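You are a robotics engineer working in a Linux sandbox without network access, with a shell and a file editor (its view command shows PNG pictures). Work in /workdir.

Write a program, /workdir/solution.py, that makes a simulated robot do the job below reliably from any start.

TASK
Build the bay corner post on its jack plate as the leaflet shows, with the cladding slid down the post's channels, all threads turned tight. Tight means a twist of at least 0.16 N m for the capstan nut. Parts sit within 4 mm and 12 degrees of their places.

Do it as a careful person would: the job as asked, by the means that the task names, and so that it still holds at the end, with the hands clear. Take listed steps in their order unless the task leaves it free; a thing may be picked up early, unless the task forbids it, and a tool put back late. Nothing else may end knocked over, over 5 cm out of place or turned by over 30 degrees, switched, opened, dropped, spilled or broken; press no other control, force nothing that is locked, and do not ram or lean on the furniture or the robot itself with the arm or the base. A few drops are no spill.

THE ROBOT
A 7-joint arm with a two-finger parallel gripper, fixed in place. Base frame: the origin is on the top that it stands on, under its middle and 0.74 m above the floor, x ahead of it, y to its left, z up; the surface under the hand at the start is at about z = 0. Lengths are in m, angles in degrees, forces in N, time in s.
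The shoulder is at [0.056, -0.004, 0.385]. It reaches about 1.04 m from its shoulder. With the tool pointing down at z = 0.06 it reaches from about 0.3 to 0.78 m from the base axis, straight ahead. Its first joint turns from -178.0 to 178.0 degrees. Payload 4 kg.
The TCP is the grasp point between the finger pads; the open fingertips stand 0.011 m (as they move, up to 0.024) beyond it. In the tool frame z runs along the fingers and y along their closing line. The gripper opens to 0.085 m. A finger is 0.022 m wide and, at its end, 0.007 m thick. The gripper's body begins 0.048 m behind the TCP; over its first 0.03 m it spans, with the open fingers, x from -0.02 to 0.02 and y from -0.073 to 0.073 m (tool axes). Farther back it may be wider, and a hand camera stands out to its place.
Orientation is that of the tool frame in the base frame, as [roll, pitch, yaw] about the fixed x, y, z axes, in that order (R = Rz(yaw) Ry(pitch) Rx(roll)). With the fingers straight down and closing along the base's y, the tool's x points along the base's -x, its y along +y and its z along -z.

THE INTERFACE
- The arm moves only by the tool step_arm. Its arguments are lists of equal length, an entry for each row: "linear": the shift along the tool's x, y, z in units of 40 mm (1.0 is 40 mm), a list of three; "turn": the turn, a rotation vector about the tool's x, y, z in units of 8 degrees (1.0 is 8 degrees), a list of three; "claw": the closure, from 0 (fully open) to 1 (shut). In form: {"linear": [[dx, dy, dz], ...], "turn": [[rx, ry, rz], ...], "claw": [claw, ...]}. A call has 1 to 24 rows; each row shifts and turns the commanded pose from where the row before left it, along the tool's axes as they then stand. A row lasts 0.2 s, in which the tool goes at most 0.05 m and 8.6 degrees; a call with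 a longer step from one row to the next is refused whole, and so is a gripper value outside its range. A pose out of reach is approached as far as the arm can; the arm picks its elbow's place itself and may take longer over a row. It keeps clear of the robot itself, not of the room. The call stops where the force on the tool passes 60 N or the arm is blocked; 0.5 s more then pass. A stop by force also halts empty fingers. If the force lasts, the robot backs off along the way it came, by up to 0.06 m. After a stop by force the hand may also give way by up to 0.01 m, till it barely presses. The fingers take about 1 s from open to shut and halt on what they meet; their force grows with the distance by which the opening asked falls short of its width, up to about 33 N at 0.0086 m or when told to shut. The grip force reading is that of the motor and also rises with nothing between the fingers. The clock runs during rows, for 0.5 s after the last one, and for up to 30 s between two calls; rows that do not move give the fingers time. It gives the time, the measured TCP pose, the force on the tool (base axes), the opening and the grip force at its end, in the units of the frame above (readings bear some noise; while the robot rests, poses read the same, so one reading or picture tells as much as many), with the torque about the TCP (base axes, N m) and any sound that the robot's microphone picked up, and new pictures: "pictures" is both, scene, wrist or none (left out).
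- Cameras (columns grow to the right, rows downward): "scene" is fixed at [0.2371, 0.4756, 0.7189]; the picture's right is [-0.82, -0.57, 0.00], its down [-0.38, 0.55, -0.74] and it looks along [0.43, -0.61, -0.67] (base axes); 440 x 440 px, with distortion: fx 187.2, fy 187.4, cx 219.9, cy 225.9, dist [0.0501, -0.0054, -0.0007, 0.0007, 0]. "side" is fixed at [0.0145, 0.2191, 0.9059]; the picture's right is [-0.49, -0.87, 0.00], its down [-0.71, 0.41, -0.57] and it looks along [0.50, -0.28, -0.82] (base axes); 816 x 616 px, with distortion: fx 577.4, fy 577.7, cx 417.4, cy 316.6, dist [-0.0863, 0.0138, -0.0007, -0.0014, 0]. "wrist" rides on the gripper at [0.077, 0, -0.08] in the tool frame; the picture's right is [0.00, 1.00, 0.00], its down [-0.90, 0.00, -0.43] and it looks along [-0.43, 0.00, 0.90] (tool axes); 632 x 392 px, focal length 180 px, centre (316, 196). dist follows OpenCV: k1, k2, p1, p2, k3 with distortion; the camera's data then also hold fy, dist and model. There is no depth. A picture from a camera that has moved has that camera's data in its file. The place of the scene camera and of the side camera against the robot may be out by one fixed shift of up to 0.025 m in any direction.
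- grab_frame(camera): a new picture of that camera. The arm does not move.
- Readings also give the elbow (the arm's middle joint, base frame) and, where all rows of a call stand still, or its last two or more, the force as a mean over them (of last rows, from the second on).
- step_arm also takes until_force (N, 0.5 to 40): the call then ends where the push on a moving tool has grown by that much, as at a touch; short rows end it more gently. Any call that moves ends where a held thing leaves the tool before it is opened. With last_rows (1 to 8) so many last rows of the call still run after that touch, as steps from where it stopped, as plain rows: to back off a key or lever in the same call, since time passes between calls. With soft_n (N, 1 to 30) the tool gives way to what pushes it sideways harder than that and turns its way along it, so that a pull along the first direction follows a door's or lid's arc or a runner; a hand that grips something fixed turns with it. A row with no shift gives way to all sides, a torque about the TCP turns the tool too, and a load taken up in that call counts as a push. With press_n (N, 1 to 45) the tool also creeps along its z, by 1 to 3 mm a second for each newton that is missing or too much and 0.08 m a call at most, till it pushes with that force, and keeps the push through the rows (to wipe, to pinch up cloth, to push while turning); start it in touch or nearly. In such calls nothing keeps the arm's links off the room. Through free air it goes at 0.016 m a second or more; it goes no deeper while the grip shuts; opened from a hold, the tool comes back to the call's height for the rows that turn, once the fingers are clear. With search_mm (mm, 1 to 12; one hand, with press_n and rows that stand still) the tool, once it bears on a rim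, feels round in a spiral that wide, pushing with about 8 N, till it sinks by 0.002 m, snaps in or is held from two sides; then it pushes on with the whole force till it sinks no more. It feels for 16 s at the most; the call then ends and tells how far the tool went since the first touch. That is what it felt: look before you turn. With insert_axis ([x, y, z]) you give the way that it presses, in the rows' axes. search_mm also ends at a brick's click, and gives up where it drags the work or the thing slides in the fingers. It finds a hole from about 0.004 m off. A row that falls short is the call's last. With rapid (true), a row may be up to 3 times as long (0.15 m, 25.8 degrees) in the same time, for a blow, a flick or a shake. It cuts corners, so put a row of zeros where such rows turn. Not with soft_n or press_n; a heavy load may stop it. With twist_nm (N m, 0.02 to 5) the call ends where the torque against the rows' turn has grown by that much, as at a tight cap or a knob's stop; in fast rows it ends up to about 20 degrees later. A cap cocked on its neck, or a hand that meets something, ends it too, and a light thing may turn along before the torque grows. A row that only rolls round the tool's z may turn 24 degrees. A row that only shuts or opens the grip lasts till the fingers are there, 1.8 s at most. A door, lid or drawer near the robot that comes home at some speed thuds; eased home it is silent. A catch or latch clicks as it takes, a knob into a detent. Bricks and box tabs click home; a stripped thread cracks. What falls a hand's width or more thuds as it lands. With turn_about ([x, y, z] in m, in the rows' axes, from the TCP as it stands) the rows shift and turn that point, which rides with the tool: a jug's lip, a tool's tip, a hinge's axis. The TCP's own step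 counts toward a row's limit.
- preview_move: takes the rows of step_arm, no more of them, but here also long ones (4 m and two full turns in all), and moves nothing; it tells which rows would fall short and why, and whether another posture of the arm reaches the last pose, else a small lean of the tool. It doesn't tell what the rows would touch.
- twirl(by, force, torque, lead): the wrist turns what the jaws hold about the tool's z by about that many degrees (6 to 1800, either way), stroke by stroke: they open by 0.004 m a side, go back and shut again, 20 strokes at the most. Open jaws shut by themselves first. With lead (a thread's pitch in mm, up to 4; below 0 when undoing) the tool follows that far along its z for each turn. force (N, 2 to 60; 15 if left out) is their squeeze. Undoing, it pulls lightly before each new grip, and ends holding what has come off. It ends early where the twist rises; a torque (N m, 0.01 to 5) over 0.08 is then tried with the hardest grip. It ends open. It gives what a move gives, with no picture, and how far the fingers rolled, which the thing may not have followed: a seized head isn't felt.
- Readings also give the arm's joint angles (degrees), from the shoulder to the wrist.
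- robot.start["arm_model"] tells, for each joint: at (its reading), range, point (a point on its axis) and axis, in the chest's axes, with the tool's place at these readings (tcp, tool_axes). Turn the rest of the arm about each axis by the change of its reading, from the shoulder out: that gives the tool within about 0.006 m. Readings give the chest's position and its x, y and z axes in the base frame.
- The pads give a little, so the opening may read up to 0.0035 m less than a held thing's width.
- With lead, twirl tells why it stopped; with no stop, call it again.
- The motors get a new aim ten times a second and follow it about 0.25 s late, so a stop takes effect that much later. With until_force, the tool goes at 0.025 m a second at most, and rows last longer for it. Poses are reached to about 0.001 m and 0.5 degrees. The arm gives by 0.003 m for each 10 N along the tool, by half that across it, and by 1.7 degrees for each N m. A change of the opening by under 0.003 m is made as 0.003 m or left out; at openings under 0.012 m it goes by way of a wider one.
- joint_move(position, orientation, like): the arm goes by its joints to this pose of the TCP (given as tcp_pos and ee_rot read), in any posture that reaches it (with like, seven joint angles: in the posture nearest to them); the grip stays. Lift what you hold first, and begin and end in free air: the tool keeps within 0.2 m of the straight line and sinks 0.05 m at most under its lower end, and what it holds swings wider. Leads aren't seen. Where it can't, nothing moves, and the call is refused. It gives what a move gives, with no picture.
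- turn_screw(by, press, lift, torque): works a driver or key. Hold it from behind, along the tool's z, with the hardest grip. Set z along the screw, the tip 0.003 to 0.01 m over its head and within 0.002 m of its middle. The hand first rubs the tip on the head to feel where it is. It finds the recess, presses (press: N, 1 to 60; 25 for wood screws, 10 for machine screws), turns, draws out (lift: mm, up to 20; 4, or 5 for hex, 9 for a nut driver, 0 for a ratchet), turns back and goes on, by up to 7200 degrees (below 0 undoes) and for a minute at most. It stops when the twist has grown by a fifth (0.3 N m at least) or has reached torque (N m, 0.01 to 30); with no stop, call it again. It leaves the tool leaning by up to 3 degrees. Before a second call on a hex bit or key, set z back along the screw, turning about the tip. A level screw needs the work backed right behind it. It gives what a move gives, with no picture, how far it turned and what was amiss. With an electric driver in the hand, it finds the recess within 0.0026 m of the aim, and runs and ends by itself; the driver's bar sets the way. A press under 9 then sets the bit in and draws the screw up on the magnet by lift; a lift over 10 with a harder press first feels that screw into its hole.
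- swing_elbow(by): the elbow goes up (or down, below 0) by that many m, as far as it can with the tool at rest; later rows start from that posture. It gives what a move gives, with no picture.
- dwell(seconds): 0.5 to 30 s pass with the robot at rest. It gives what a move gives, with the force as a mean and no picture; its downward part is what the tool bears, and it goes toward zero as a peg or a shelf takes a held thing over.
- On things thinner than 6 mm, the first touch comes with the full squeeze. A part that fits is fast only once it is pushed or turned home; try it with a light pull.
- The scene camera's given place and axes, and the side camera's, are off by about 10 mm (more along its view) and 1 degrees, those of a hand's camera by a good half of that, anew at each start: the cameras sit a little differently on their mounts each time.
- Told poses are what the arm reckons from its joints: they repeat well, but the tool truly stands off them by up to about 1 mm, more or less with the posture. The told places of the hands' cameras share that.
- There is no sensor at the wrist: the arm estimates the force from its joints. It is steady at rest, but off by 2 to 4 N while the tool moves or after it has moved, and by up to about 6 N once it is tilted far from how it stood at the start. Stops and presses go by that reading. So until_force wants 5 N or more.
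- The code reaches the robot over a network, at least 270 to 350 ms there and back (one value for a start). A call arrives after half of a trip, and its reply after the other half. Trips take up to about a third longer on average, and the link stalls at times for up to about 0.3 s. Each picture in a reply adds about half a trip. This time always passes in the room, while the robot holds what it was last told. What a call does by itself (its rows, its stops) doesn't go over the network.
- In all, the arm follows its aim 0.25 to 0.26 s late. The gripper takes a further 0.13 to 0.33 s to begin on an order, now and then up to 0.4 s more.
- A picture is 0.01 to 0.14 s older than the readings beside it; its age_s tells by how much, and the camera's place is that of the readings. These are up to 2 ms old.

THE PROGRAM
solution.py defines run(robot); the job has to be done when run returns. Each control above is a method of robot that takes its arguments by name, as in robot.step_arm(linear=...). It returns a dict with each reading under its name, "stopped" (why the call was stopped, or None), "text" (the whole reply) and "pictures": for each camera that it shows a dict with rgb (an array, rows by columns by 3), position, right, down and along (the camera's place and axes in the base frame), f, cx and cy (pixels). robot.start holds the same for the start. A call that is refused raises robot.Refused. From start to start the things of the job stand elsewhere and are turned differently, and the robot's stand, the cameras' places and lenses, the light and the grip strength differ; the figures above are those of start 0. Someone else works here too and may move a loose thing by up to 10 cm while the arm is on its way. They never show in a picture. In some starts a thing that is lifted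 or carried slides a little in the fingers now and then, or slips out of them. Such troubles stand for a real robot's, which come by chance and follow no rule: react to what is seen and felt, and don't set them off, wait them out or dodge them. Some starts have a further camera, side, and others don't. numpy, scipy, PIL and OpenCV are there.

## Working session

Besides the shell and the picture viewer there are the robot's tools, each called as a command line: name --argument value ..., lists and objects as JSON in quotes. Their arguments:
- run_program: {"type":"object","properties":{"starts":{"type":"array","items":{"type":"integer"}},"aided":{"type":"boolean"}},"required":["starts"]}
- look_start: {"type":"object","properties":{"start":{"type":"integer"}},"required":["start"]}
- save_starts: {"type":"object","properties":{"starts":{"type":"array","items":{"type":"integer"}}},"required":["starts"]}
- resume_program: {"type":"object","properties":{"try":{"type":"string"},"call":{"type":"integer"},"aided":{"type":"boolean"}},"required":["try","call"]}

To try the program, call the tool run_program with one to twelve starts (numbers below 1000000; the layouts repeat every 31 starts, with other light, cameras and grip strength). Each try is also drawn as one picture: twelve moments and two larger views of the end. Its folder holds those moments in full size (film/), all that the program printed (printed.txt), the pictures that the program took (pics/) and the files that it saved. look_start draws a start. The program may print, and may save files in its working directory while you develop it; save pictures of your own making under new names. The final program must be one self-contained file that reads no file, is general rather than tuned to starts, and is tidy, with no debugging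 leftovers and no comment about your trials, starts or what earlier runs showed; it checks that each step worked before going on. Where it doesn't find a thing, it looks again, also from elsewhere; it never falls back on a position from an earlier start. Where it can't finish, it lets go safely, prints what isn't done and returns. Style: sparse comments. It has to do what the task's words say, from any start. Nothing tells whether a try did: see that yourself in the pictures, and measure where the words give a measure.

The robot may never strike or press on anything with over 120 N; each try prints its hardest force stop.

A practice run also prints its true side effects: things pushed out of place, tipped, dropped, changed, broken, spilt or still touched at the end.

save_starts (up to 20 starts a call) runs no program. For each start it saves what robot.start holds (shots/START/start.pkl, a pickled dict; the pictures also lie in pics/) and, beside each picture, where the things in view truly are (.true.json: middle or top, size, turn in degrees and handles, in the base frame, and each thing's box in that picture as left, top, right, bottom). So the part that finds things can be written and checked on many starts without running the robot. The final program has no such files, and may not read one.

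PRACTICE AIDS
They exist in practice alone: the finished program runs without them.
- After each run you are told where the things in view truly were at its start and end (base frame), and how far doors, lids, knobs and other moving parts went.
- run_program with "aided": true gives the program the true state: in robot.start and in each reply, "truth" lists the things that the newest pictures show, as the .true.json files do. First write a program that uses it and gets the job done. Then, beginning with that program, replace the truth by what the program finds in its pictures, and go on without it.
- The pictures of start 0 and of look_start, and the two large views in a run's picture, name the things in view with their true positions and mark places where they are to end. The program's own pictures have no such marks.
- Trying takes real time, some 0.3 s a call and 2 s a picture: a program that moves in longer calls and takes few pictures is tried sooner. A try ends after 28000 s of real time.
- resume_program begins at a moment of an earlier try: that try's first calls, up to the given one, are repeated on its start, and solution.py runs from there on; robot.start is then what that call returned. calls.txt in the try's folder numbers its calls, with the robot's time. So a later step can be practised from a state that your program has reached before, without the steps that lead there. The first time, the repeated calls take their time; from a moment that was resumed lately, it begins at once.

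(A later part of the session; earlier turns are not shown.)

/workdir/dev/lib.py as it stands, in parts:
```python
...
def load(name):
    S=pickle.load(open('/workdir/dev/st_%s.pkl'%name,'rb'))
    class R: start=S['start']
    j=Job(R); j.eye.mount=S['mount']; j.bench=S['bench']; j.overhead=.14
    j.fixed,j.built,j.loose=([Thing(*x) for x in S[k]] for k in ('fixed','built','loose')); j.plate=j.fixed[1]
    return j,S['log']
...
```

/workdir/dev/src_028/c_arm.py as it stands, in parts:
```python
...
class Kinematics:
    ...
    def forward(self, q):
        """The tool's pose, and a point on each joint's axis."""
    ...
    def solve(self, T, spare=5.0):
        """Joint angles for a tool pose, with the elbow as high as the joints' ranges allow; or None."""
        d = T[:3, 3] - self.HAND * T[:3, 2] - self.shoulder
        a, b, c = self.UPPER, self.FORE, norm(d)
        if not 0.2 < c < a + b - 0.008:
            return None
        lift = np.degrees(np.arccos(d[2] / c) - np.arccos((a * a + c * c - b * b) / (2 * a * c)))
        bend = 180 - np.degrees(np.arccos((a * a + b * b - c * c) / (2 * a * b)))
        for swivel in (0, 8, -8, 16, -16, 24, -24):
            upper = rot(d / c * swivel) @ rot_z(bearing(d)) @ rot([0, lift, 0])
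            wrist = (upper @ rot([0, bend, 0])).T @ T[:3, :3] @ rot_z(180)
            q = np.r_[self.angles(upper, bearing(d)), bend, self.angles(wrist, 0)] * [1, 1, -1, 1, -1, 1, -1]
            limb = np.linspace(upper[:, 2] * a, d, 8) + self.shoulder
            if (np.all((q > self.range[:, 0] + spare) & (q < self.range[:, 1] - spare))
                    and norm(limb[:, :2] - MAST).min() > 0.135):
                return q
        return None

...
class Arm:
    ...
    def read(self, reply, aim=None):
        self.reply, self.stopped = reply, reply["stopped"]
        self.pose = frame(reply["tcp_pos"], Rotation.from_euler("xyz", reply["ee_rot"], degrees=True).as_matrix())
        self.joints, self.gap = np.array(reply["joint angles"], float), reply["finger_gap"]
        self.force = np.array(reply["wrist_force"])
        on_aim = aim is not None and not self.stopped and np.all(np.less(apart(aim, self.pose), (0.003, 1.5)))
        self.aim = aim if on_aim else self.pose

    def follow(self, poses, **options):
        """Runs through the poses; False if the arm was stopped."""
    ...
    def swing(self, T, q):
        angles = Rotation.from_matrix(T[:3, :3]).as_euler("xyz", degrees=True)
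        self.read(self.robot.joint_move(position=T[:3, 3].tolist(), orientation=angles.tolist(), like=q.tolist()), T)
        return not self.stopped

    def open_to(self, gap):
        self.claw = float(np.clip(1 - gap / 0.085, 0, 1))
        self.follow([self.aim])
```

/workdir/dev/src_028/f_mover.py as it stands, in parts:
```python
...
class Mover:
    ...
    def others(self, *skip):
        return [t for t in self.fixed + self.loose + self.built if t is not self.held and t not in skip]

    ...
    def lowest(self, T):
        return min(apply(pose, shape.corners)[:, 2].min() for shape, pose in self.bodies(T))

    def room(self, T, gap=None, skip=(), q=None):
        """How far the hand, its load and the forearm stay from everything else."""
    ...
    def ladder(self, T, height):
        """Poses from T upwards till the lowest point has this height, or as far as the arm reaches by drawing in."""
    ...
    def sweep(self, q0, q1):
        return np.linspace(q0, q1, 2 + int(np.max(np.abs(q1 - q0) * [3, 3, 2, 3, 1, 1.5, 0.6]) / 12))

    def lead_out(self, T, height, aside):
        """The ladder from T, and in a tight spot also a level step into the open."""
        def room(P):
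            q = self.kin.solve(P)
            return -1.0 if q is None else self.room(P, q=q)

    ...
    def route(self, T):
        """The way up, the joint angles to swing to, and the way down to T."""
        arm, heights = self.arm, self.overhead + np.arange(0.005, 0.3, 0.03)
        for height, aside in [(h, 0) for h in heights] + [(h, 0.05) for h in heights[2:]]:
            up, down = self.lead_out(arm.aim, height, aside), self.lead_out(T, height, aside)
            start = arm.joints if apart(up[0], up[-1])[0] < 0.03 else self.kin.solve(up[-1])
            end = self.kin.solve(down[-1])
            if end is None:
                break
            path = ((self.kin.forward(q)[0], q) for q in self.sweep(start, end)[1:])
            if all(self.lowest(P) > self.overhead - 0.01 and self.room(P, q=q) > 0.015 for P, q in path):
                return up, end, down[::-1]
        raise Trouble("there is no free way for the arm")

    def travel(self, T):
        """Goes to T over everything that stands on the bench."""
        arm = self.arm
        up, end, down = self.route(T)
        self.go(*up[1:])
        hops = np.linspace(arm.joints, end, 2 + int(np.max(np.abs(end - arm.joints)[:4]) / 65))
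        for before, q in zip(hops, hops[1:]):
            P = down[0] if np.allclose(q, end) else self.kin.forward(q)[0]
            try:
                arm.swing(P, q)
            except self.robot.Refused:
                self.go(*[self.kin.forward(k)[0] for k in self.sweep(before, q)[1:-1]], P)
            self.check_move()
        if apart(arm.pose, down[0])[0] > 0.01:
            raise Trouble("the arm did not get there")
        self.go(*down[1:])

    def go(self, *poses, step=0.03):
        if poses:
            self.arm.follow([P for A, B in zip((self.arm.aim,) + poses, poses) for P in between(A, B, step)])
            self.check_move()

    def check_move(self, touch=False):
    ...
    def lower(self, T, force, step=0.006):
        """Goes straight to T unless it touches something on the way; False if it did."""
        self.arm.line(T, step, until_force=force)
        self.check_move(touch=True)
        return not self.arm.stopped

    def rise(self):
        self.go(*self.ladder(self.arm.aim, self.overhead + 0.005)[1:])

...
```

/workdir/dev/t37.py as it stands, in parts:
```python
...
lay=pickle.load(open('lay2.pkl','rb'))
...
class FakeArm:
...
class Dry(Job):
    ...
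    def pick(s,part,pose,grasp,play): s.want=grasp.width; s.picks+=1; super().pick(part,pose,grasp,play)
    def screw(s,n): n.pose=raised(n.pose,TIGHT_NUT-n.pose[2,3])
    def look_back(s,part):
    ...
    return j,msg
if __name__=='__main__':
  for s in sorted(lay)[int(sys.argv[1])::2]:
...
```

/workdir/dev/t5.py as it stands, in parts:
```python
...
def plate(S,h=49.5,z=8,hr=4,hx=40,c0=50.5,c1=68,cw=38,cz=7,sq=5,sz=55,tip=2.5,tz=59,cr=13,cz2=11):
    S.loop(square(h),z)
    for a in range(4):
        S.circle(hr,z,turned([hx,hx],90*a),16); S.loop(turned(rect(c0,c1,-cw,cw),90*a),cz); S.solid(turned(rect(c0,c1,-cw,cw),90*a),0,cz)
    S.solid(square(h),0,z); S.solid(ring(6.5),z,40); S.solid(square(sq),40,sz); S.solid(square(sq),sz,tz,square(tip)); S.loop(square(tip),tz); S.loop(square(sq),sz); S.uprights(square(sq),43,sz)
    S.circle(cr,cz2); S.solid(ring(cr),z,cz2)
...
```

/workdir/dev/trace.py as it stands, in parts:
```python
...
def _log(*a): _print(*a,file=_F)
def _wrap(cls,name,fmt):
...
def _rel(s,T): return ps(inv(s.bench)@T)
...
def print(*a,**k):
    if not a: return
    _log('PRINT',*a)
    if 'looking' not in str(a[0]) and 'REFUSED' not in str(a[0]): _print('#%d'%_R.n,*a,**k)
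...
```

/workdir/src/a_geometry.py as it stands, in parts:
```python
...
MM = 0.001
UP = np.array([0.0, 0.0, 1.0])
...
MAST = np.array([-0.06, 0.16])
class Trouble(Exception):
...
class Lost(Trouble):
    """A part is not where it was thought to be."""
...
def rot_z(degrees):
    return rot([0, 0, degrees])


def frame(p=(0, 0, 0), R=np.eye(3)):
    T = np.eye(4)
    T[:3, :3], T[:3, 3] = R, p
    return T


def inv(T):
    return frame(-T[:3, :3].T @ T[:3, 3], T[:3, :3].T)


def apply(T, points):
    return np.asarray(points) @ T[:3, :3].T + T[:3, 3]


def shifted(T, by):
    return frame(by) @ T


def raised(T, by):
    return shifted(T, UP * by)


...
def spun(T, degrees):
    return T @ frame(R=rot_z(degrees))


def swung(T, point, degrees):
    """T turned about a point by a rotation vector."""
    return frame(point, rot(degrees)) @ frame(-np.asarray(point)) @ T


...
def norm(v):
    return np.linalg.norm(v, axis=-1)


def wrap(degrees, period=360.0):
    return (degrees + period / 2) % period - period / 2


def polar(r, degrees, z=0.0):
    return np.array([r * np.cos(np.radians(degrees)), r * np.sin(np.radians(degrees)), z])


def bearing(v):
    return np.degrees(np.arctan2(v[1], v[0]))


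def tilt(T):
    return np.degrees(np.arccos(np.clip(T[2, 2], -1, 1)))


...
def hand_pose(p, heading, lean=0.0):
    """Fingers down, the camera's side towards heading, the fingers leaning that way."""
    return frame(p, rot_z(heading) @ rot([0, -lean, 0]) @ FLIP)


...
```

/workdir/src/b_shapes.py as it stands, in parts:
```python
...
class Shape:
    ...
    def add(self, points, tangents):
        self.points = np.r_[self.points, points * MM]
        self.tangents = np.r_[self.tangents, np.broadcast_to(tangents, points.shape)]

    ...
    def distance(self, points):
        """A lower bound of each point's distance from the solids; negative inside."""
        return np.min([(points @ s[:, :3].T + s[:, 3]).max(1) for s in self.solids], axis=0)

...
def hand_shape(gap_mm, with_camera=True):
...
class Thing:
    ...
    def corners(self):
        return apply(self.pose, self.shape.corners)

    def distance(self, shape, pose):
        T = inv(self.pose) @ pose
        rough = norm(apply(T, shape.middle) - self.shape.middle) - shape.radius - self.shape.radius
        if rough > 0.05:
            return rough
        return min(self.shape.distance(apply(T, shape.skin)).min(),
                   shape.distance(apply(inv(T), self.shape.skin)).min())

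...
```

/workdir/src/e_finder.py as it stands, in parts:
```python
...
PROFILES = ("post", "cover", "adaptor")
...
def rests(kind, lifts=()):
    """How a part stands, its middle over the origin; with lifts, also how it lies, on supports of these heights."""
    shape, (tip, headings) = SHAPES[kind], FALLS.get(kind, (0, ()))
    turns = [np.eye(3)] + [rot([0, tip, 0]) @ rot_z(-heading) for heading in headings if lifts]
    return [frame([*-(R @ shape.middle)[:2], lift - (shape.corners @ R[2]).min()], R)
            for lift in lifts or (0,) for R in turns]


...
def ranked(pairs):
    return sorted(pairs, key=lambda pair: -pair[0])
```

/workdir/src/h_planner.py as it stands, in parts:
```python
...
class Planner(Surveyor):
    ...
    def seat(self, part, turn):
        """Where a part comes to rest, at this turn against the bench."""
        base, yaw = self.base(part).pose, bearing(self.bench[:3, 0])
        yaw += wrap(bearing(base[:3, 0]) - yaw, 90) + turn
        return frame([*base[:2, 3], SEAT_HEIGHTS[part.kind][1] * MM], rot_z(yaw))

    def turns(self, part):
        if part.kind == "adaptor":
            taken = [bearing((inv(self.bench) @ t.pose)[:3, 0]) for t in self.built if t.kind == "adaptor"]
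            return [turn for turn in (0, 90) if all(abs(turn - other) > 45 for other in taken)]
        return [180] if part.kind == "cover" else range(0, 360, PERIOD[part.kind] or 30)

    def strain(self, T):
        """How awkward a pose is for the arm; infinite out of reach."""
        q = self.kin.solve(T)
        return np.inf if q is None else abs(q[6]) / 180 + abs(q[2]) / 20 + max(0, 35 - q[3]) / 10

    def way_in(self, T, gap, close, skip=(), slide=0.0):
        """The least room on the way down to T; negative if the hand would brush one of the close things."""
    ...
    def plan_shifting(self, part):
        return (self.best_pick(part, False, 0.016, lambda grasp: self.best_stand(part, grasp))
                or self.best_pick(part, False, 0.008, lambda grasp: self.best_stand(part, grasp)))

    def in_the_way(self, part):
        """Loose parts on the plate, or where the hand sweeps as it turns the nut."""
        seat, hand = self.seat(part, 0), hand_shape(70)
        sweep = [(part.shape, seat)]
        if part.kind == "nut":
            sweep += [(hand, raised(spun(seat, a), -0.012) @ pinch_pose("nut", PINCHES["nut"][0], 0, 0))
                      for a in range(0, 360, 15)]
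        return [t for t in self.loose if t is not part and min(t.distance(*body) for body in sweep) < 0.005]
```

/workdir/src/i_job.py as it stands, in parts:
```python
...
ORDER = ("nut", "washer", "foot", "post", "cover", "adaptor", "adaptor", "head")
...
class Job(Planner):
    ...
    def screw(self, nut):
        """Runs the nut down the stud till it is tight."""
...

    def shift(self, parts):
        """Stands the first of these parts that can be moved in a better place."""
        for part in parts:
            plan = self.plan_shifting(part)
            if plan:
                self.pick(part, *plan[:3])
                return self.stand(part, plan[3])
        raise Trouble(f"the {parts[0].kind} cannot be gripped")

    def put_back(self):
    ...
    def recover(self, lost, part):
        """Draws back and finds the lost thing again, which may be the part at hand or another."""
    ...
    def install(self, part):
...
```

```bash
cd /workdir/dev; cat > t56.py <<'EOF'
"dry run of dropped parts: t56.py half seed [cases]"
from t37 import *
def setup(s,k):
    j=Dry(R); j.arm=FakeArm(j); j.picks=0; th=[Thing(*x) for x in lay[s]]; j.overhead=.14
    j.plate=[t for t in th if t.kind=='plate'][0]; j.bench=j.plate.pose; j.fixed+=[j.plate]+[t for t in th if t.kind=='leaflet']
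    j.loose=[t for t in th if t.kind in ORDER]; parts=sorted(j.loose,key=lambda t:ORDER.index(t.kind))
    for p in parts[:k]:
        p.pose=j.seat(p,j.turns(p)[0]); p.pose[2,3]-=.012*(p.kind=='nut'); j.loose.remove(p); j.built.append(p)
    return j,parts[k]
def case(s,k,n):
    j,p=setup(s,k); rng=np.random.default_rng([s,k,n]); home=p.middle*[1,1,0]
    RS=rests(p.kind,(0,)); RS=RS[1:] if p.kind in PROFILES else RS
    while True:
        at=home+(j.plate.middle*[1,1,0]-home)*rng.uniform()*(rng.uniform()<.3)+np.r_[rng.normal(0,.07 if p.kind in PROFILES else .04,2),0]
        P=frame(at,rot_z(rng.uniform(0,360)))@RS[rng.integers(len(RS))]
        x,y,_=apply(inv(j.bench),at)
        if abs(x)<.56 and -.32<y<.36 and min(t.distance(p.shape,P) for t in j.others(p))>0: break
    p.pose=P; return j,p
def attempt(s,k,n):
    j,p=case(s,k,n); P=p.pose; near={t.kind:round(t.distance(p.shape,P)*1000) for t in j.others(p) if t.distance(p.shape,P)<.03}
    at=p.middle; rest=np.round(P[2,:3],1)
    try: j.install(p); return None
    except Trouble as e:
        return '%s %s: %s at %s r %.2f bench %s ax %d up %s %s picks %d'%((s,k,n),p.kind,str(e)[-17:],np.round(at[:2],2),norm(at[:2]-[.056,0]),np.round(apply(inv(j.bench),at)[:2],2),wrap(bearing(P[:3,2])-bearing(at),180),rest,near,j.picks)
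if __name__=='__main__':
    if len(sys.argv)>3: C=eval(open(sys.argv[3]).read())
    else: C=[(s,k,n+10*int(sys.argv[2])) for s in sorted(lay) for k in range(8) for n in range(3 if 3<=k<=6 else 1)]
    C=C[int(sys.argv[1])::2]; bad=0
    for c in C:
        r=attempt(*c)
        if r: bad+=1; print(r,flush=True)
    print('failed',bad,'of',len(C))
EOF
export OMP_NUM_THREADS=1 OPENBLAS_NUM_THREADS=1; (timeout 3000 python3 t56.py 0 0 > a.txt 2>&1 & timeout 3000 python3 t56.py 1 0 > b.txt 2>&1; wait); cat a.txt b.txt
```

```text
(1, 6, 0) adaptor: cannot be gripped at [0.48 0.67] r 0.79 bench [0.37 0.27] ax -61 up [-0. -1.  0.] {} picks 0
(2, 4, 2) cover: cannot be gripped at [0.35 0.19] r 0.35 bench [-0.28  0.07] ax -3 up [0.7 0.7 0. ] {} picks 0
(6, 3, 1) post: e way for the arm at [0.66 0.22] r 0.65 bench [-0.08  0.1 ] ax 77 up [-1.  0.  0.] {'plate': 17, 'foot': 30} picks 1
(6, 4, 0) cover: e way for the arm at [0.89 0.44] r 0.94 bench [-0.39  0.11] ax -18 up [-1.  0.  0.] {} picks 1
(9, 3, 1) post: cannot be gripped at [0.92 0.34] r 0.93 bench [-0.34  0.1 ] ax 47 up [-1.  0.  0.] {} picks 0
(11, 3, 1) post: cannot be gripped at [0.89 0.3 ] r 0.88 bench [-0.34  0.11] ax 44 up [-0.7 -0.7  0. ] {} picks 0
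(11, 4, 0) cover: cannot be gripped at [0.72 0.21] r 0.70 bench [-0.16  0.06] ax 36 up [0.7 0.7 0. ] {'plate': 26} picks 0
(12, 5, 1) adaptor: e way for the arm at [ 0.45 -0.05] r 0.40 bench [ 0.05 -0.26] ax -74 up [ 1. -0.  0.] {} picks 1
(12, 6, 2) adaptor: cannot be gripped at [0.8  0.43] r 0.86 bench [0.4  0.22] ax -87 up [-1.  0.  0.] {} picks 0
(13, 4, 2) cover: cannot be gripped at [0.35 0.31] r 0.42 bench [-0.07  0.15] ax 6 up [0.7 0.7 0. ] {'plate': 29} picks 0
(14, 4, 2) cover: cannot be gripped at [ 0.66 -0.08] r 0.61 bench [-0.02  0.15] ax 60 up [0.7 0.7 0. ] {'plate': 20} picks 0
(19, 6, 0) adaptor: cannot be gripped at [0.61 0.28] r 0.62 bench [0.16 0.02] ax -6 up [ 1. -0.  0.] {'plate': 26} picks 0
(20, 2, 0) foot: e way for the arm at [0.74 0.48] r 0.84 bench [-0.31  0.03] ax -32 up [0. 0. 1.] {} picks 1
(20, 3, 1) post: cannot be gripped at [0.65 0.55] r 0.81 bench [-0.3  -0.09] ax -59 up [-1.  0.  0.] {} picks 0
(20, 4, 0) cover: cannot be gripped at [0.58 0.14] r 0.54 bench [0.04 0.15] ax -79 up [0.7 0.7 0. ] {'plate': 18, 'leaflet': 12} picks 1
(21, 4, 0) cover: cannot be gripped at [ 0.67 -0.  ] r 0.61 bench [0.03 0.16] ax -63 up [0.7 0.7 0. ] {'plate': 30, 'leaflet': 26} picks 0
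(23, 4, 0) cover: cannot be gripped at [0.21 0.21] r 0.26 bench [-0.15  0.14] ax -36 up [0.7 0.7 0. ] {'stand': 24} picks 0
(28, 6, 0) adaptor: cannot be gripped at [0.73 0.49] r 0.83 bench [0.33 0.18] ax 80 up [-0. -1.  0.] {} picks 0
(28, 6, 2) adaptor: cannot be gripped at [0.81 0.47] r 0.89 bench [0.41 0.16] ax -68 up [ 1. -0.  0.] {} picks 0
(30, 3, 1) post: e way for the arm at [0.14 0.29] r 0.30 bench [-0.16 -0.02] ax -79 up [-1.  0.  0.] {'plate': 27} picks 1
(30, 4, 0) cover: e way for the arm at [-0.1   0.35] r 0.39 bench [-0.4   0.04] ax 48 up [-1.  0.  0.] {} picks 1
failed 21 of 248
(2, 4, 1) cover: cannot be gripped at [0.32 0.2 ] r 0.33 bench [-0.32  0.06] ax -10 up [0.7 0.7 0. ] {} picks 0
(4, 3, 0) post: cannot be gripped at [0.76 0.27] r 0.76 bench [-0.28  0.04] ax -89 up [-0.7 -0.7  0. ] {} picks 1
(6, 4, 1) cover: cannot be gripped at [0.89 0.42] r 0.94 bench [-0.38  0.12] ax 38 up [0.7 0.7 0. ] {} picks 0
(7, 3, 0) post: cannot be gripped at [0.86 0.3 ] r 0.86 bench [-0.37  0.09] ax -53 up [-1.  0.  0.] {} picks 0
(7, 5, 2) adaptor: cannot be gripped at [0.37 0.09] r 0.33 bench [ 0.12 -0.11] ax -8 up [ 1. -0.  0.] {'plate': 26} picks 0
(8, 3, 2) post: e way for the arm at [0.67 0.21] r 0.64 bench [-0.12  0.07] ax 69 up [-1.  0.  0.] {'plate': 22} picks 1
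(9, 4, 1) cover: cannot be gripped at [0.56 0.37] r 0.63 bench [-0.11 -0.18] ax 51 up [0.7 0.7 0. ] {} picks 0
(11, 6, 1) adaptor: cannot be gripped at [0.71 0.02] r 0.66 bench [-0.02  0.18] ax 59 up [-1.  0.  0.] {'leaflet': 5} picks 0
(12, 4, 1) cover: e way for the arm at [0.2  0.24] r 0.28 bench [-0.2   0.03] ax -59 up [0.7 0.7 0. ] {'stand': 17} picks 2
(13, 5, 0) adaptor: e way for the arm at [0.24 0.02] r 0.19 bench [ 0.06 -0.12] ax 75 up [-0. -1.  0.] {'plate': 9, 'foot': 27} picks 1
(16, 3, 0) post: cannot be gripped at [0.82 0.1 ] r 0.77 bench [-0.25  0.2 ] ax 72 up [-0.7 -0.7  0. ] {} picks 0
(17, 4, 1) cover: cannot be gripped at [0.7 0. ] r 0.64 bench [0.06 0.18] ax 41 up [0.7 0.7 0. ] {'leaflet': 18} picks 1
(20, 3, 0) post: e way for the arm at [0.65 0.42] r 0.73 bench [-0.21  0.  ] ax 44 up [-1.  0.  0.] {} picks 1
(20, 3, 2) post: e way for the arm at [0.58 0.54] r 0.76 bench [-0.25 -0.13] ax 27 up [-1.  0.  0.] {} picks 1
(20, 4, 1) cover: cannot be gripped at [0.64 0.22] r 0.63 bench [-0.06  0.14] ax -23 up [0.7 0.7 0. ] {'plate': 13, 'leaflet': 14} picks 0
(21, 3, 0) post: cannot be gripped at [0.82 0.13] r 0.77 bench [-0.17  0.17] ax 71 up [-1.  0.  0.] {'leaflet': 29} picks 0
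(25, 4, 1) cover: cannot be gripped at [0.72 0.08] r 0.67 bench [-0.17  0.14] ax 14 up [0.7 0.7 0. ] {} picks 0
failed 17 of 248
```

```bash
cd /workdir/dev; cat a.txt b.txt > drop0.txt; python3 - <<'EOF'
import re
C=[eval(l[:l.index(')')+1]) for l in open('drop0.txt') if l[0]=='(']
open('cases0.txt','w').write(repr(C))
open('cases_way.txt','w').write(repr([eval(l[:l.index(')')+1]) for l in open('drop0.txt') if 'way for' in l]))
EOF
cat > t57.py <<'EOF'
from t56 import *
r0=Mover.route
def route(s,T):
    try: return r0(s,T)
    except Trouble:
        arm=s.arm; print('  from',np.round(arm.joints),'to',s.kin.solve(T) if s.kin.solve(T) is None else np.round(s.kin.solve(T)), 'held',bool(s.held))
        for h in (.175,.295,.415):
            up,down=s.lead_out(arm.aim,h,0),s.lead_out(T,h,0)
            a,b=s.kin.solve(up[-1]),s.kin.solve(down[-1])
            if a is None or b is None: print('   none'); continue
            path=[(s.kin.forward(q)[0],q) for q in s.sweep(a,b)[1:]]
            print('   h',h,'up %.2f down %.2f'%(s.lowest(up[-1]),s.lowest(down[-1])),'low %.3f room %.3f at %.2f'%(min(s.lowest(P) for P,q in path),min(s.room(P,q=q) for P,q in path),np.argmin([s.room(P,q=q) for P,q in path])/len(path)))
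        raise
Mover.route=route
for c in eval(open('cases_way.txt').read()): print(c); attempt(*c)
EOF
python3 t57.py
```

```text
(6, 3, 1)
  from [ -44.   28.    5.   92.   -3.   60. -130.] to [  9.  57.   0.  63. -23.  61.  99.] held False
   h 0.175 up 0.27 down 0.17 low 0.175 room 0.009 at 0.33
   h 0.295 up 0.29 down 0.29 low 0.287 room 0.009 at 0.33
   h 0.415 up 0.41 down 0.41 low 0.411 room 0.006 at 0.33
(6, 4, 0)
  from [ -44.   28.    5.   92.   -3.   60. -130.] to [  39.   76.   -0.   45.   84.   27. -100.] held False
   h 0.175 up 0.27 down 0.17 low 0.175 room -0.063 at 0.41
   h 0.295 up 0.29 down 0.29 low 0.273 room -0.051 at 0.36
   h 0.415 up 0.41 down 0.42 low 0.390 room -0.046 at 0.36
(12, 5, 1)
  from [ 11.  54.   0. 119.  69.  22.  20.] to [-53.  53.   0. 139.  88. -70.  13.] held True
   h 0.175 up 0.17 down 0.18 low 0.048 room 0.070 at 0.00
   h 0.295 up 0.30 down 0.16 low 0.072 room 0.051 at 0.24
   h 0.415 up 0.42 down 0.16 low 0.079 room 0.054 at 0.21
(20, 2, 0)
  from [ -44.   28.    5.   92.   -3.   60. -130.] to [ 30.  69.   0.  40. -19.  46.  37.] held False
   h 0.175 up 0.27 down 0.17 low 0.175 room -0.066 at 0.35
   h 0.295 up 0.29 down 0.29 low 0.290 room -0.071 at 0.35
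   h 0.415 up 0.41 down 0.41 low 0.411 room -0.051 at 0.35
(30, 3, 1)
  from [ 49.  53.  -0. 127. -63.  20.  -0.] to [-33.  50.   0. 139.  89. -70.   9.] held True
   h 0.175 up 0.17 down 0.16 low 0.030 room 0.036 at 0.04
   h 0.295 up 0.29 down 0.15 low 0.058 room 0.080 at 0.14
   h 0.415 up 0.41 down 0.15 low 0.065 room 0.053 at 0.52
(30, 4, 0)
  from [121.  53. -10.  99.  22.  49.   8.] to [ -42.   53.    0.  139.  -83.   68. -167.] held True
   h 0.175 up 0.10 down 0.17 low 0.074 room -0.012 at 0.17
   h 0.295 up 0.10 down 0.29 low 0.069 room -0.003 at 0.65
   h 0.415 up 0.10 down 0.41 low 0.090 room 0.035 at 0.58
(8, 3, 2)
  from [28. 80. -0. 36. 17. 76. 52.] to [ 73.  57. -28. 133. -90. -94.  -7.] held True
   h 0.175 up 0.17 down 0.15 low -0.006 room 0.015 at 0.12
   h 0.295 up 0.29 down 0.15 low 0.009 room 0.033 at 0.17
   h 0.415 up 0.41 down 0.15 low 0.031 room 0.057 at 0.12
(12, 4, 1)
  from [-44.  47.   0. 139.  89. -52.   8.] to [  2.  32.   0. 119.  -0.  29. -42.] held False
   h 0.175 up 0.15 down 0.17 low 0.099 room 0.001 at 0.17
   h 0.295 up 0.15 down 0.29 low 0.109 room 0.011 at 0.14
   h 0.415 up 0.15 down 0.41 low 0.110 room 0.014 at 0.06
(13, 5, 0)
  from [-64.  72.  -0. 126. -44.  46.  15.] to [  78.   23.  -20.  130.   71.   37. -127.] held True
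   h 0.175 up 0.17 down 0.17 low 0.096 room -0.029 at 0.34
   h 0.295 up 0.29 down 0.29 low 0.199 room -0.013 at 0.29
   h 0.415 up 0.41 down 0.41 low 0.305 room 0.013 at 0.29
(20, 3, 0)
  from [ -44.   28.    5.   92.   -3.   60. -130.] to [ 28.  59.   0.  58. -20.  51.  61.] held False
   h 0.175 up 0.27 down 0.17 low 0.175 room -0.030 at 0.26
   h 0.295 up 0.29 down 0.29 low 0.289 room -0.032 at 0.32
   h 0.415 up 0.41 down 0.41 low 0.414 room -0.037 at 0.32
(20, 3, 2)
  from [ -44.   28.    5.   92.   -3.   60. -130.] to [ 42.  59.   0.  58. -13.  46.  37.] held False
   h 0.175 up 0.27 down 0.17 low 0.175 room -0.020 at 0.17
   h 0.295 up 0.29 down 0.29 low 0.290 room -0.021 at 0.17
   h 0.415 up 0.41 down 0.41 low 0.415 room -0.025 at 0.17
```

```bash
cd /workdir/dev; cat chaos.py; cat > t58.py <<'EOF'
from lib import *
out=[]
for d in sorted(glob.glob('../runs/02[5-9]_*')):
    L=pickle.load(open(d+'/log.pkl','rb')); K=Kinematics(L[0][2]); best=(9,)
    for i,(k,kw,o) in enumerate(L):
        if isinstance(o,str) or 'joint angles' not in o: continue
        if o['joint angles'][0]<60: continue
        e=np.array(o['elbow']); up=np.linspace(K.shoulder,e,20); best=min(best,(round(norm(up[:,:2]-MAST).min(),3),i,o['joint angles'][:4],(o['stopped'] or '')[:30]))
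    out.append((best,d[-12:])); del L
for x in sorted(out)[:8]: print(x)
EOF
python3 t58.py
```

```text
_rng=None; _done=set()
def _drop(s,how):
    _log('CHAOS',s.held.kind,how,_rel(s,s.arm.pose@s.grip))
    s.arm.open_to(s.width+0.02); s.arm.follow([raised(s.arm.aim,.0)]*3); s.arm.follow([raised(s.arm.aim,.02),raised(s.arm.aim,.04)]); s.arm.open_to(0); s.check_move()
_ins=Job.insert
def _ins2(s,part,turn):
    global _rng
    if _rng is None: _rng=np.random.default_rng(int(abs(s.plate.pose[0,3])*1e7))
    if id(part) not in _done:
        _done.add(id(part)); u=_rng.random()
        mouth, rest = np.array(SEAT_HEIGHTS[part.kind]) * MM
        T=raised(s.seat(part, turn), mouth + 0.025 - rest) @ inv(s.grip)
        if u<.45:
            up,end,down=s.route(T); s.go(*up[1:]); q=s.arm.joints+(end-s.arm.joints)*_rng.uniform(.2,.85)
            P=raised(s.kin.forward(q)[0],.015); s.travel(P); s.go(P@frame(R=rot([_rng.uniform(-12,12),_rng.uniform(-25,25),0])))
            _drop(s,'travel')
        elif u<.6:
            s.travel(T); s.align(part,turn,np.zeros(3)); s.lower(raised(s.arm.aim,-.004-_rng.uniform(.3,.8)*(mouth-rest)),8,.005); _drop(s,'inside')
    return _ins(s,part,turn)
Job.insert=_ins2
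((np.float64(0.101), 54, [97.6, 41.1, 1.1, 97.9], ''), '025_start201')
((np.float64(0.102), 162, [97.1, 47.2, 1.7, 83.9], ''), '029_start239')
((np.float64(0.11), 180, [94.6, 42.4, -10.7, 96.5], ''), '025_start205')
((np.float64(0.122), 43, [90.3, 59.2, -16.9, 122.7], 'stopped in row 6: the force on'), '028_start235')
((np.float64(0.123), 75, [89.7, 59.0, -16.9, 122.7], ''), '025_start204')
((np.float64(0.123), 168, [90.3, 30.9, 1.8, 122.5], ''), '028_start239')
((np.float64(0.123), 371, [89.9, 39.9, -10.1, 124.0], ''), '028_start241')
((np.float64(0.135), 57, [86.1, 34.7, 51.4, 117.3], ''), '025_start210')
```

```bash
cd /workdir; grep -E "PRINT|plan_s|lower   10" runs/028_start235/dbg.txt | head -8 | cut -c1-160; (cd dev; python3 t26.py 028_start235 39 47 | cut -c1-200); python3 - <<'EOF'
def sub(p,*pairs):
    s=open(p).read()
    for a,b in pairs:
        assert s.count(a)==1,(p,a,s.count(a))
        s=s.replace(a,b)
    open(p,'w').write(s)
sub('src/c_arm.py',('''            limb = np.linspace(upper[:, 2] * a, d, 8) + self.shoulder
            if (np.all((q > self.range[:, 0] + spare) & (q < self.range[:, 1] - spare))
                    and norm(limb[:, :2] - MAST).min() > 0.135):
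''','''            limbs = np.linspace(upper[:, 2] * a, [np.zeros(3), d], 10) + self.shoulder
            if (np.all((q > self.range[:, 0] + spare) & (q < self.range[:, 1] - spare))
                    and np.all(norm(limbs[..., :2] - MAST) > [0.1, 0.135])):
'''))
sub('src/f_mover.py',('''        """The way up, the joint angles to swing to, and the way down to T."""
        arm, heights = self.arm, self.overhead + np.arange(0.005, 0.3, 0.03)
        for height, aside in [(h, 0) for h in heights] + [(h, 0.05) for h in heights[2:]]:
''','''        """The way up, the joint angles to swing through, and the way down to T."""
        arm, heights = self.arm, self.overhead + np.arange(0.005, 0.3, 0.03)
        for arch, aside, height in itertools.product((0, 20, 40), (0, 0.05), heights):
'''),
('''            path = ((self.kin.forward(q)[0], q) for q in self.sweep(start, end)[1:])
            if all(self.lowest(P) > self.overhead - 0.01 and self.room(P, q=q) > 0.015 for P, q in path):
                return up, end, down[::-1]
''','''            stops = [q - [0, np.clip(q[1], 0, arch), 0, arch / 2, 0, 0, 0] for q in (start, end) if arch] + [end]
            floor = min(self.overhead, self.lowest(up[-1]), self.lowest(down[-1])) - 0.01
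            path = ((self.kin.forward(q)[0], q) for leg in zip([start] + stops, stops) for q in self.sweep(*leg)[1:])
            if all(self.lowest(P) > floor and self.room(P, q=q) > 0.015 for P, q in path):
                return up, stops, down[::-1]
'''),
('''        up, end, down = self.route(T)
        self.go(*up[1:])
        hops = np.linspace(arm.joints, end, 2 + int(np.max(np.abs(end - arm.joints)[:4]) / 65))
        for before, q in zip(hops, hops[1:]):
            P = down[0] if np.allclose(q, end) else self.kin.forward(q)[0]
''','''        up, stops, down = self.route(T)
        self.go(*up[1:])
        hops = [arm.joints]
        for stop in stops:
            hops += list(np.linspace(hops[-1], stop, 2 + int(np.max(np.abs(stop - hops[-1])[:4]) / 65))[1:])
        for before, q in zip(hops, hops[1:]):
            P = down[0] if q is hops[-1] else self.kin.forward(q)[0]
'''))
sub('src/h_planner.py',('''    def in_the_way(self, part):''','''    def pushers(self, part):
        """Free poses with the fingertips just beside a part: the pose, the opening and the heading of the push."""
        lying, top = tilt(part.pose) > 45, part.corners[:, 2].max()
        for side, lean, turn in itertools.product(range(0, 360, 90), (0, 25, -25, 45, 60), (0, 180)):
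            heading = bearing(part.pose[:3, 2 if lying else 0]) + side
            gap = 0.05 if lying and side % 180 else 0.016
            hand, T = hand_shape(round(gap / MM)), spun(hand_pose(part.middle, heading, lean), turn)
            T = raised(T, np.clip(top - 0.022, 0.002, 0.03) - apply(T, hand.corners)[:, 2].min())
            while part.distance(hand, T) < 0.006:
                T = shifted(T, polar(0.002, heading))
            if np.isfinite(self.strain(T)) and self.way_in(T, gap, [part]) > 0.004:
                yield T, gap, heading + 180

    def pushes(self, part):
        """Free strokes from these poses: how good the part's new place is, the pose, the opening and the stroke."""
        def room(by):
            return min(t.distance(part.shape, shifted(part.pose, by)) for t in self.others(part))

        least = min(room(UP * 0.001), 0.012) - 0.003
        for (T, gap, heading), veer in itertools.product(self.pushers(part), (0, 25, -25)):
            for step in range(1, 10):
                stroke = polar(0.02 * step, heading + veer)
                q, place = self.kin.solve(shifted(T, stroke)), part.middle + stroke
                x, y, _ = apply(inv(self.bench), place)
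                if q is None or room(stroke) < least or self.room(shifted(T, stroke), gap, [part], q) < 0.004:
                    break
                if step % 3 == 0 and abs(x) < 0.5 and y > -0.26:
                    worth = min(room(stroke), 0.1) - 0.5 * abs(norm(place[:2]) - 0.53) - 0.1 * norm(stroke)
                    yield worth - abs(veer) / 2000 - (180 - tilt(T)) / 2000, (T, gap, stroke)

    def plan_pushing(self, part):
        """A push after which the part can be gripped, or failing that the one to the best place."""
        pose, plans, tried = part.pose, [plan for _, plan in ranked(self.pushes(part))], []
        for plan in plans:
            if len(tried) < 20 and all(norm(plan[2] - stroke) > 0.03 for stroke in tried):
                tried.append(plan[2])
                part.pose = shifted(pose, plan[2])
                works = self.plan_shifting(part)
                part.pose = pose
                if works:
                    return plan
        return plans[0] if plans else None

    def in_the_way(self, part):'''))
sub('src/i_job.py',('''    def shift(self, parts):
        """Stands the first of these parts that can be moved in a better place."""
''','''    def push(self, part, T, gap, stroke):
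        """Pushes a part along the bench with the fingertips, and finds it again."""
        arm = self.arm
        arm.open_to(gap)
        self.travel(self.ladder(T, self.overhead + 0.005)[-1])
        self.go(*[P for P in self.ladder(T, self.lowest(arm.aim)) if self.lowest(P) > part.corners[:, 2].max()][::-1])
        if self.lower(T, 10, 0.01):
            self.lower(shifted(T, stroke), 15, 0.01)
            part.pose = shifted(part.pose, (arm.pose - T)[:3, 3] * [1, 1, 0])
            self.go(shifted(arm.aim, -0.008 * stroke / norm(stroke)))
        raise Lost(part, "had to be pushed into the open")

    def shift(self, parts):
        """Stands the first of these parts that can be gripped in a better place, or else pushes the first."""
'''),
('''        raise Trouble(f"the {parts[0].kind} cannot be gripped")
''','''        plan = self.plan_pushing(parts[0])
        if not plan:
            raise Trouble(f"the {parts[0].kind} cannot be gripped")
        self.push(parts[0], *plan)
'''))
EOF
cd dev; python3 - <<'EOF'
s=open('t37.py').read()
s=s.replace("    def screw(s,n):","    def recover(s,*a): s.rise(); s.pushed=getattr(s,'pushed',0)+1\n    def screw(s,n):")
open('t37.py','w').write(s)
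s=open('t56.py').read()
s=s.replace("    return j,parts[k]","    T=hand_pose(j.plate.middle+UP*.3,bearing(j.plate.middle)); j.arm.swing(T,j.kin.solve(T))\n    return j,parts[k]")
s=s.replace("try: j.install(p); return None","try:\n        with contextlib.redirect_stdout(io.StringIO()): j.install(p)\n        return 'ok %s pushes %d picks %d bad %d'%((s,k,n),j.pushed,j.picks,j.arm.bad) if getattr(j,'pushed',0)>1 or j.arm.bad else None")
s=s.replace("from t37 import *","from t37 import *\nimport io,contextlib")
open('t56.py','w').write(s)
EOF
export OMP_NUM_THREADS=1 OPENBLAS_NUM_THREADS=1; (timeout 550 python3 t56.py 0 0 cases0.txt > a.txt 2>&1 & timeout 550 python3 t56.py 1 0 cases0.txt > b.txt 2>&1; wait); cat a.txt b.txt
```

```text
#28 plan_seating nut none
#28 plan_shifting nut lean 30 w 44 play 16 goal [-155.9  -179.93    0.  ] tilt [0. 0.] yaw 170.10
#45 plan_seating nut lean 0 w 44 play 16 goal 120
#69 plan_seating washer lean 0 w 36 play 16 goal 0
#91 plan_seating foot lean 0 w 33 play 16 goal 0
#121 plan_seating post lean 0 w 54 play 16 goal 0
#142 plan_seating cover lean 0 w 64 play 16 goal 180
#171 plan_seating adaptor lean 0 w 54 play 16 goal 0
39 grab [127.47 357.18 171.77] 0.029
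40 step 8 [   1.76    0.41 -124.4 ] t 145.3 [129.1 357.2  47.5] [-179.9, 28.8, -175.2] F [-0.1, 1.7, -3.2] g 0.0425 
41 grab [129.46 357.33  47.12] 0.046
42 step 1 [  0.16   0.06 -12.2 ] t 147.3 [129.2 357.5  34.6] [179.5, 28.4, -175.4] F [-0.5, 1.0, -2.5] g 0.0425 
43 step 6 [  0.04   0.01 -10.  ] t 149.7 [129.4 357.1  28. ] [179.6, 28.8, -175.4] F [-1.6, 1.4, -1.6] g 0.0425 stopped in row 6: the force on the tool 
44 step 1 [0. 0. 0.] t 151.2 [129.4 357.1  27.9] [179.6, 28.7, -175.4] F [-1.0, 1.5, -1.3] g 0.0601 
45 step 7 [  0.26  -0.19 139.42] t 153.4 [129.5 356.2 168.5] [179.5, 28.7, -175.4] F [-0.2, 1.6, -2.3] g 0.0601 
46 step 1 [0. 0. 0.] t 154.6 [129.5 356.6 167.8] [179.6, 28.7, -175.4] F [-0.4, 1.6, -2.6] g 0.0601 
(9, 3, 1) post: cannot be gripped at [0.92 0.34] r 0.93 bench [-0.34  0.1 ] ax 47 up [-1.  0.  0.] {} picks 0
ok (12, 6, 2) pushes 4 picks 2 bad 0
ok (28, 6, 2) pushes 2 picks 2 bad 0
failed 3 of 19
(11, 3, 1) post: cannot be gripped at [0.89 0.3 ] r 0.88 bench [-0.34  0.11] ax 44 up [-0.7 -0.7  0. ] {} picks 0
Traceback (most recent call last):
  File "/workdir/dev/t56.py", line 34, in <module>
    r=attempt(*c)
  File "/workdir/dev/t56.py", line 26, in attempt
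    return 'ok %s pushes %d picks %d bad %d'%((s,k,n),j.pushed,j.picks,j.arm.bad) if getattr(j,'pushed',0)>1 or j.arm.bad else None
                                                      ^^^^^^^^
AttributeError: 'Dry' object has no attribute 'pushed'. Did you mean: 'pushes'?
```

```bash
cd /workdir; python3 - <<'EOF'
s=open('src/h_planner.py').read()
a=s.index('    def pushers(self, part):'); b=s.index('    def plan_pushing(self, part):')
s=s[:a]+'''    def pushers(self, part):
        """Free poses with the fingertips just beside a part: cost, pose, opening and the way to push."""
        lying, top = tilt(part.pose) > 45, part.corners[:, 2].max()
        for side, lean, turn in itertools.product(range(0, 360, 30), (0, 25, -25, 45, 60), (0, 180)):
            heading = bearing(part.pose[:3, 2 if lying else 0]) + side
            gap = 0.05 if lying and side % 180 else 0.016
            hand, T = hand_shape(round(gap / MM)), spun(hand_pose(part.middle, heading, lean), turn)
            T = raised(T, np.clip(top - 0.022, 0.002, 0.03) - apply(T, hand.corners)[:, 2].min())
            while part.distance(hand, T) < 0.006:
                T = shifted(T, polar(0.002, heading))
            if np.isfinite(self.strain(T)) and self.way_in(T, gap, [part]) > 0.004:
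                yield (abs(lean) + 3 * abs(wrap(side, 90))) / 2000, T, gap, polar(-1, heading)

    def pushes(self, part):
        """Free strokes: how good the part's new place is, and the pose, the opening and the stroke."""
        def room(by):
            return min(t.distance(part.shape, shifted(part.pose, by)) for t in self.others(part))

        least = min(room(UP * 0.001), 0.012) - 0.003
        for cost, T, gap, way in self.pushers(part):
            for step in range(1, 10):
                stroke = way * 0.02 * step
                q, place = self.kin.solve(shifted(T, stroke)), part.middle + stroke
                x, y, _ = apply(inv(self.bench), place)
                if q is None or room(stroke) < least or self.room(shifted(T, stroke), gap, [part], q) < 0.004:
                    break
                if step % 3 == 0 and abs(x) < 0.5 and y > -0.26:
                    worth = min(room(stroke), 0.1) - 0.5 * abs(norm(place[:2]) - 0.53) - 0.1 * norm(stroke)
                    yield worth - cost, (T, gap, stroke)

'''+s[b:]
open('src/h_planner.py','w').write(s)
s=open('dev/t56.py').read().replace("j.pushed,j.picks","getattr(j,'pushed',0),j.picks"); open('dev/t56.py','w').write(s)
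EOF
cd dev; export OMP_NUM_THREADS=1 OPENBLAS_NUM_THREADS=1; (timeout 570 python3 t56.py 0 0 cases0.txt > a.txt 2>&1 & timeout 570 python3 t56.py 1 0 cases0.txt > b.txt 2>&1; wait); cat a.txt b.txt
```

```text
ok (12, 6, 2) pushes 2 picks 3 bad 0
ok (28, 6, 2) pushes 2 picks 2 bad 2
failed 2 of 19
ok (2, 4, 2) pushes 1 picks 2 bad 2
ok (12, 5, 1) pushes 0 picks 2 bad 2
ok (30, 3, 1) pushes 0 picks 2 bad 2
ok (12, 4, 1) pushes 0 picks 2 bad 1
failed 4 of 19
```

```bash
cd /workdir; python3 - <<'EOF'
s=open('src/h_planner.py').read()
a="abs(q[6]) / 180 + abs(q[2]) / 20 + max(0, 35 - q[3]) / 10"
assert a in s
s=s.replace(a,"abs(q[6]) / 180 + abs(q[2]) / 20 + max(0, 35 - q[3], q[3] - 130) / 10")
open('src/h_planner.py','w').write(s)
EOF
cat >> dev/trace.py <<'EOF'
_wrap(Job,'plan_pushing',lambda s,r,p:'%s %s'%(p.kind,r and 'lean %.0f gap %.0f stroke %s from %s to %s'%(180-tilt(r[0]),r[1]*1000,r[2]*1000,p.middle*1000,(p.middle+r[2])*1000)))
EOF
cat > dev/chaos2.py <<'EOF'

_rng=None; _done=set(); _pushed=set()
def _drop(s,how):
    _log('CHAOS',s.held.kind,how,_rel(s,s.arm.pose@s.grip))
    s.arm.open_to(s.width+0.02); s.arm.follow([raised(s.arm.aim,.0)]*3); s.arm.follow([raised(s.arm.aim,.02),raised(s.arm.aim,.04)]); s.arm.open_to(0); s.check_move()
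_ins=Job.insert
def _ins2(s,part,turn):
    global _rng
    if _rng is None: _rng=np.random.default_rng(int(abs(s.plate.pose[0,3])*1e7))
    if id(part) not in _done and part.kind in PROFILES:
        _done.add(id(part))
        if _rng.random()<.8:
            s.go(*s.ladder(s.arm.aim,.04)[1:])
            for _ in range(20):
                P=swung(s.arm.aim,s.arm.aim[:3,3],polar(24,_rng.uniform(0,360)))
                if s.kin.solve(P) is not None and s.room(P)>.01: s.go(P); _drop(s,'tipped')
    return _ins(s,part,turn)
Job.insert=_ins2
_shift=Job.shift
def _shift2(s,parts):
    p=parts[0]
    if id(p) not in _pushed and tilt(p.pose)>20:
        _pushed.add(id(p)); plan=s.plan_pushing(p)
        if plan: s.push(p,*plan)
    return _shift(s,parts)
Job.shift=_shift2
EOF
dev/build.sh dbg.py trace.py chaos2.py; awk 'length>120' src/*.py
```

```text
(no output)
```

run_program --starts '[6,28,9,12]' --aided true

```text
start 6: the program ran to its end; ended at 2411 s after 861 calls; force stops 0; side effects: none; picture: runs/030_start6/film.png
truly, at the start (base frame, m): thrust washer middle [0.607, 0.15, 0.004], turned -47.0 degrees; post foot middle [0.721, 0.486, 0.015], turned -129.0 degrees; corner post middle [0.694, 0.214, 0.055], turned -167.0 degrees; frame adaptor middle [0.489, 0.023, 0.055], turned 133.0 degrees; frame adaptor middle [0.485, -0.126, 0.055], turned -116.0 degrees; corner cover middle [0.84, 0.398, 0.055], turned -41.0 degrees; post head middle [0.38, 0.029, 0.02], turned -55.0 degrees; capstan nut middle [0.504, 0.122, 0.009], turned 108.0 degrees; jack plate middle [0.537, 0.24, 0.03], turned -135.0 degrees; leaflet middle [0.777, 0.029, 0.133], turned -134.0 degrees
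truly, at the end (base frame, m): 
#850 Stopped: DEV LIMIT. Not fitted: head

start 28: the program ran to its end; ended at 2148 s after 742 calls; force stops 0; side effects: none; picture: runs/030_start28/film.png
truly, at the start (base frame, m): thrust washer middle [0.444, 0.203, 0.004], turned -84.0 degrees; post foot middle [0.388, 0.473, 0.015], turned -130.0 degrees; corner post middle [0.108, 0.307, 0.055], turned 159.0 degrees; frame adaptor middle [0.596, 0.378, 0.055], turned 122.0 degrees; frame adaptor middle [0.719, 0.491, 0.055], turned 50.0 degrees; corner cover middle [0.16, 0.434, 0.055], turned -174.0 degrees; post head middle [0.72, 0.264, 0.02], turned 13.0 degrees; capstan nut middle [0.512, 0.365, 0.009], turned 85.0 degrees
truly, at the end (base frame, m): thrust washer middle [0.4, 0.31, 0.036], turned -101.0 degrees; post foot middle [0.4, 0.31, 0.055], turned 180.0 degrees; corner post middle [0.401, 0.31, 0.101], turned 90.0 degrees; frame adaptor middle [0.4, 0.341, 0.101], turned 89.0 degrees; frame adaptor middle [0.432, 0.309, 0.101], turned -1.0 degrees; corner cover middle [0.396, 0.305, 0.101], turned -90.0 degrees; post head middle [0.401, 0.31, 0.158], turned 0.0 degrees; capstan nut middle [0.4, 0.31, 0.023], turned 89.0 degrees; jack plate middle [0.4, 0.31, 0.03], turned -1.0 degrees; leaflet middle [0.361, 0.655, 0.133], turned 3.0 degrees
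#740 The post is built.

start 9: the program ran to its end; ended at 1638 s after 581 calls; force stops 0; side effects: none; picture: runs/030_start9/film.png
truly, at the start (base frame, m): thrust washer middle [0.541, -0.094, 0.004], turned -64.0 degrees; post foot middle [0.684, 0.075, 0.015], turned -56.0 degrees; corner post middle [0.887, 0.284, 0.055], turned -144.0 degrees; frame adaptor middle [0.378, 0.085, 0.055], turned 152.0 degrees; frame adaptor middle [0.51, 0.069, 0.055], turned -51.0 degrees; corner cover middle [0.644, 0.388, 0.055], turned -30.0 degrees; post head middle [0.368, -0.141, 0.02], turned 157.0 degrees; capstan nut middle [0.391, -0.017, 0.009], turned -145.0 degrees
truly, at the end (base frame, m): thrust washer middle [0.608, 0.17, 0.036], turned -23.0 degrees; post foot middle [0.608, 0.17, 0.055], turned -41.0 degrees; corner post middle [0.608, 0.17, 0.101], turned -133.0 degrees; frame adaptor middle [0.632, 0.148, 0.101], turned -46.0 degrees; frame adaptor middle [0.586, 0.146, 0.101], turned -132.0 degrees; corner cover middle [0.608, 0.178, 0.101], turned 138.0 degrees; post head middle [0.609, 0.17, 0.158], turned -134.0 degrees; capstan nut middle [0.608, 0.17, 0.023], turned -120.0 degrees; jack plate middle [0.608, 0.17, 0.03], turned -136.0 degrees; leaflet middle [0.861, -0.048, 0.133], turned -135.0 degrees
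#579 The post is built.

start 12: the program ran to its end; ended at 1203 s after 400 calls; force stops 0; side effects: none; picture: runs/030_start12/film.png
truly, at the start (base frame, m): thrust washer middle [0.7, 0.008, 0.004], turned 127.0 degrees; post foot middle [0.393, 0.348, 0.015], turned 48.0 degrees; corner post middle [0.057, 0.32, 0.055], turned -45.0 degrees; frame adaptor middle [0.517, 0.154, 0.055], turned -121.0 degrees; frame adaptor middle [0.708, 0.461, 0.055], turned -176.0 degrees; corner cover middle [0.16, 0.188, 0.055], turned -46.0 degrees; post head middle [0.719, 0.265, 0.02], turned -161.0 degrees; capstan nut middle [0.505, 0.265, 0.009], turned -175.0 degrees; leaflet middle [0.368, 0.537, 0.133], turned 2.0 degrees; jack plate middle [0.4, 0.21, 0.03], turned 0.0 degrees
truly, at the end (base frame, m): thrust washer middle [0.4, 0.21, 0.036], turned 157.0 degrees; post foot middle [0.4, 0.21, 0.055], turned 0.0 degrees; corner post middle [0.399, 0.21, 0.101], turned -179.0 degrees; frame adaptor middle [0.398, 0.242, 0.101], turned 90.0 degrees; frame adaptor middle [0.431, 0.21, 0.101], turned 1.0 degrees; corner cover middle [0.394, 0.205, 0.101], turned -90.0 degrees; post head middle [0.4, 0.211, 0.158], turned -179.0 degrees; capstan nut middle [0.4, 0.21, 0.023], turned -147.0 degrees; jack plate middle [0.4, 0.21, 0.03], turned -1.0 degrees; leaflet middle [0.368, 0.537, 0.133], turned 2.0 degrees
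#398 The post is built.
```

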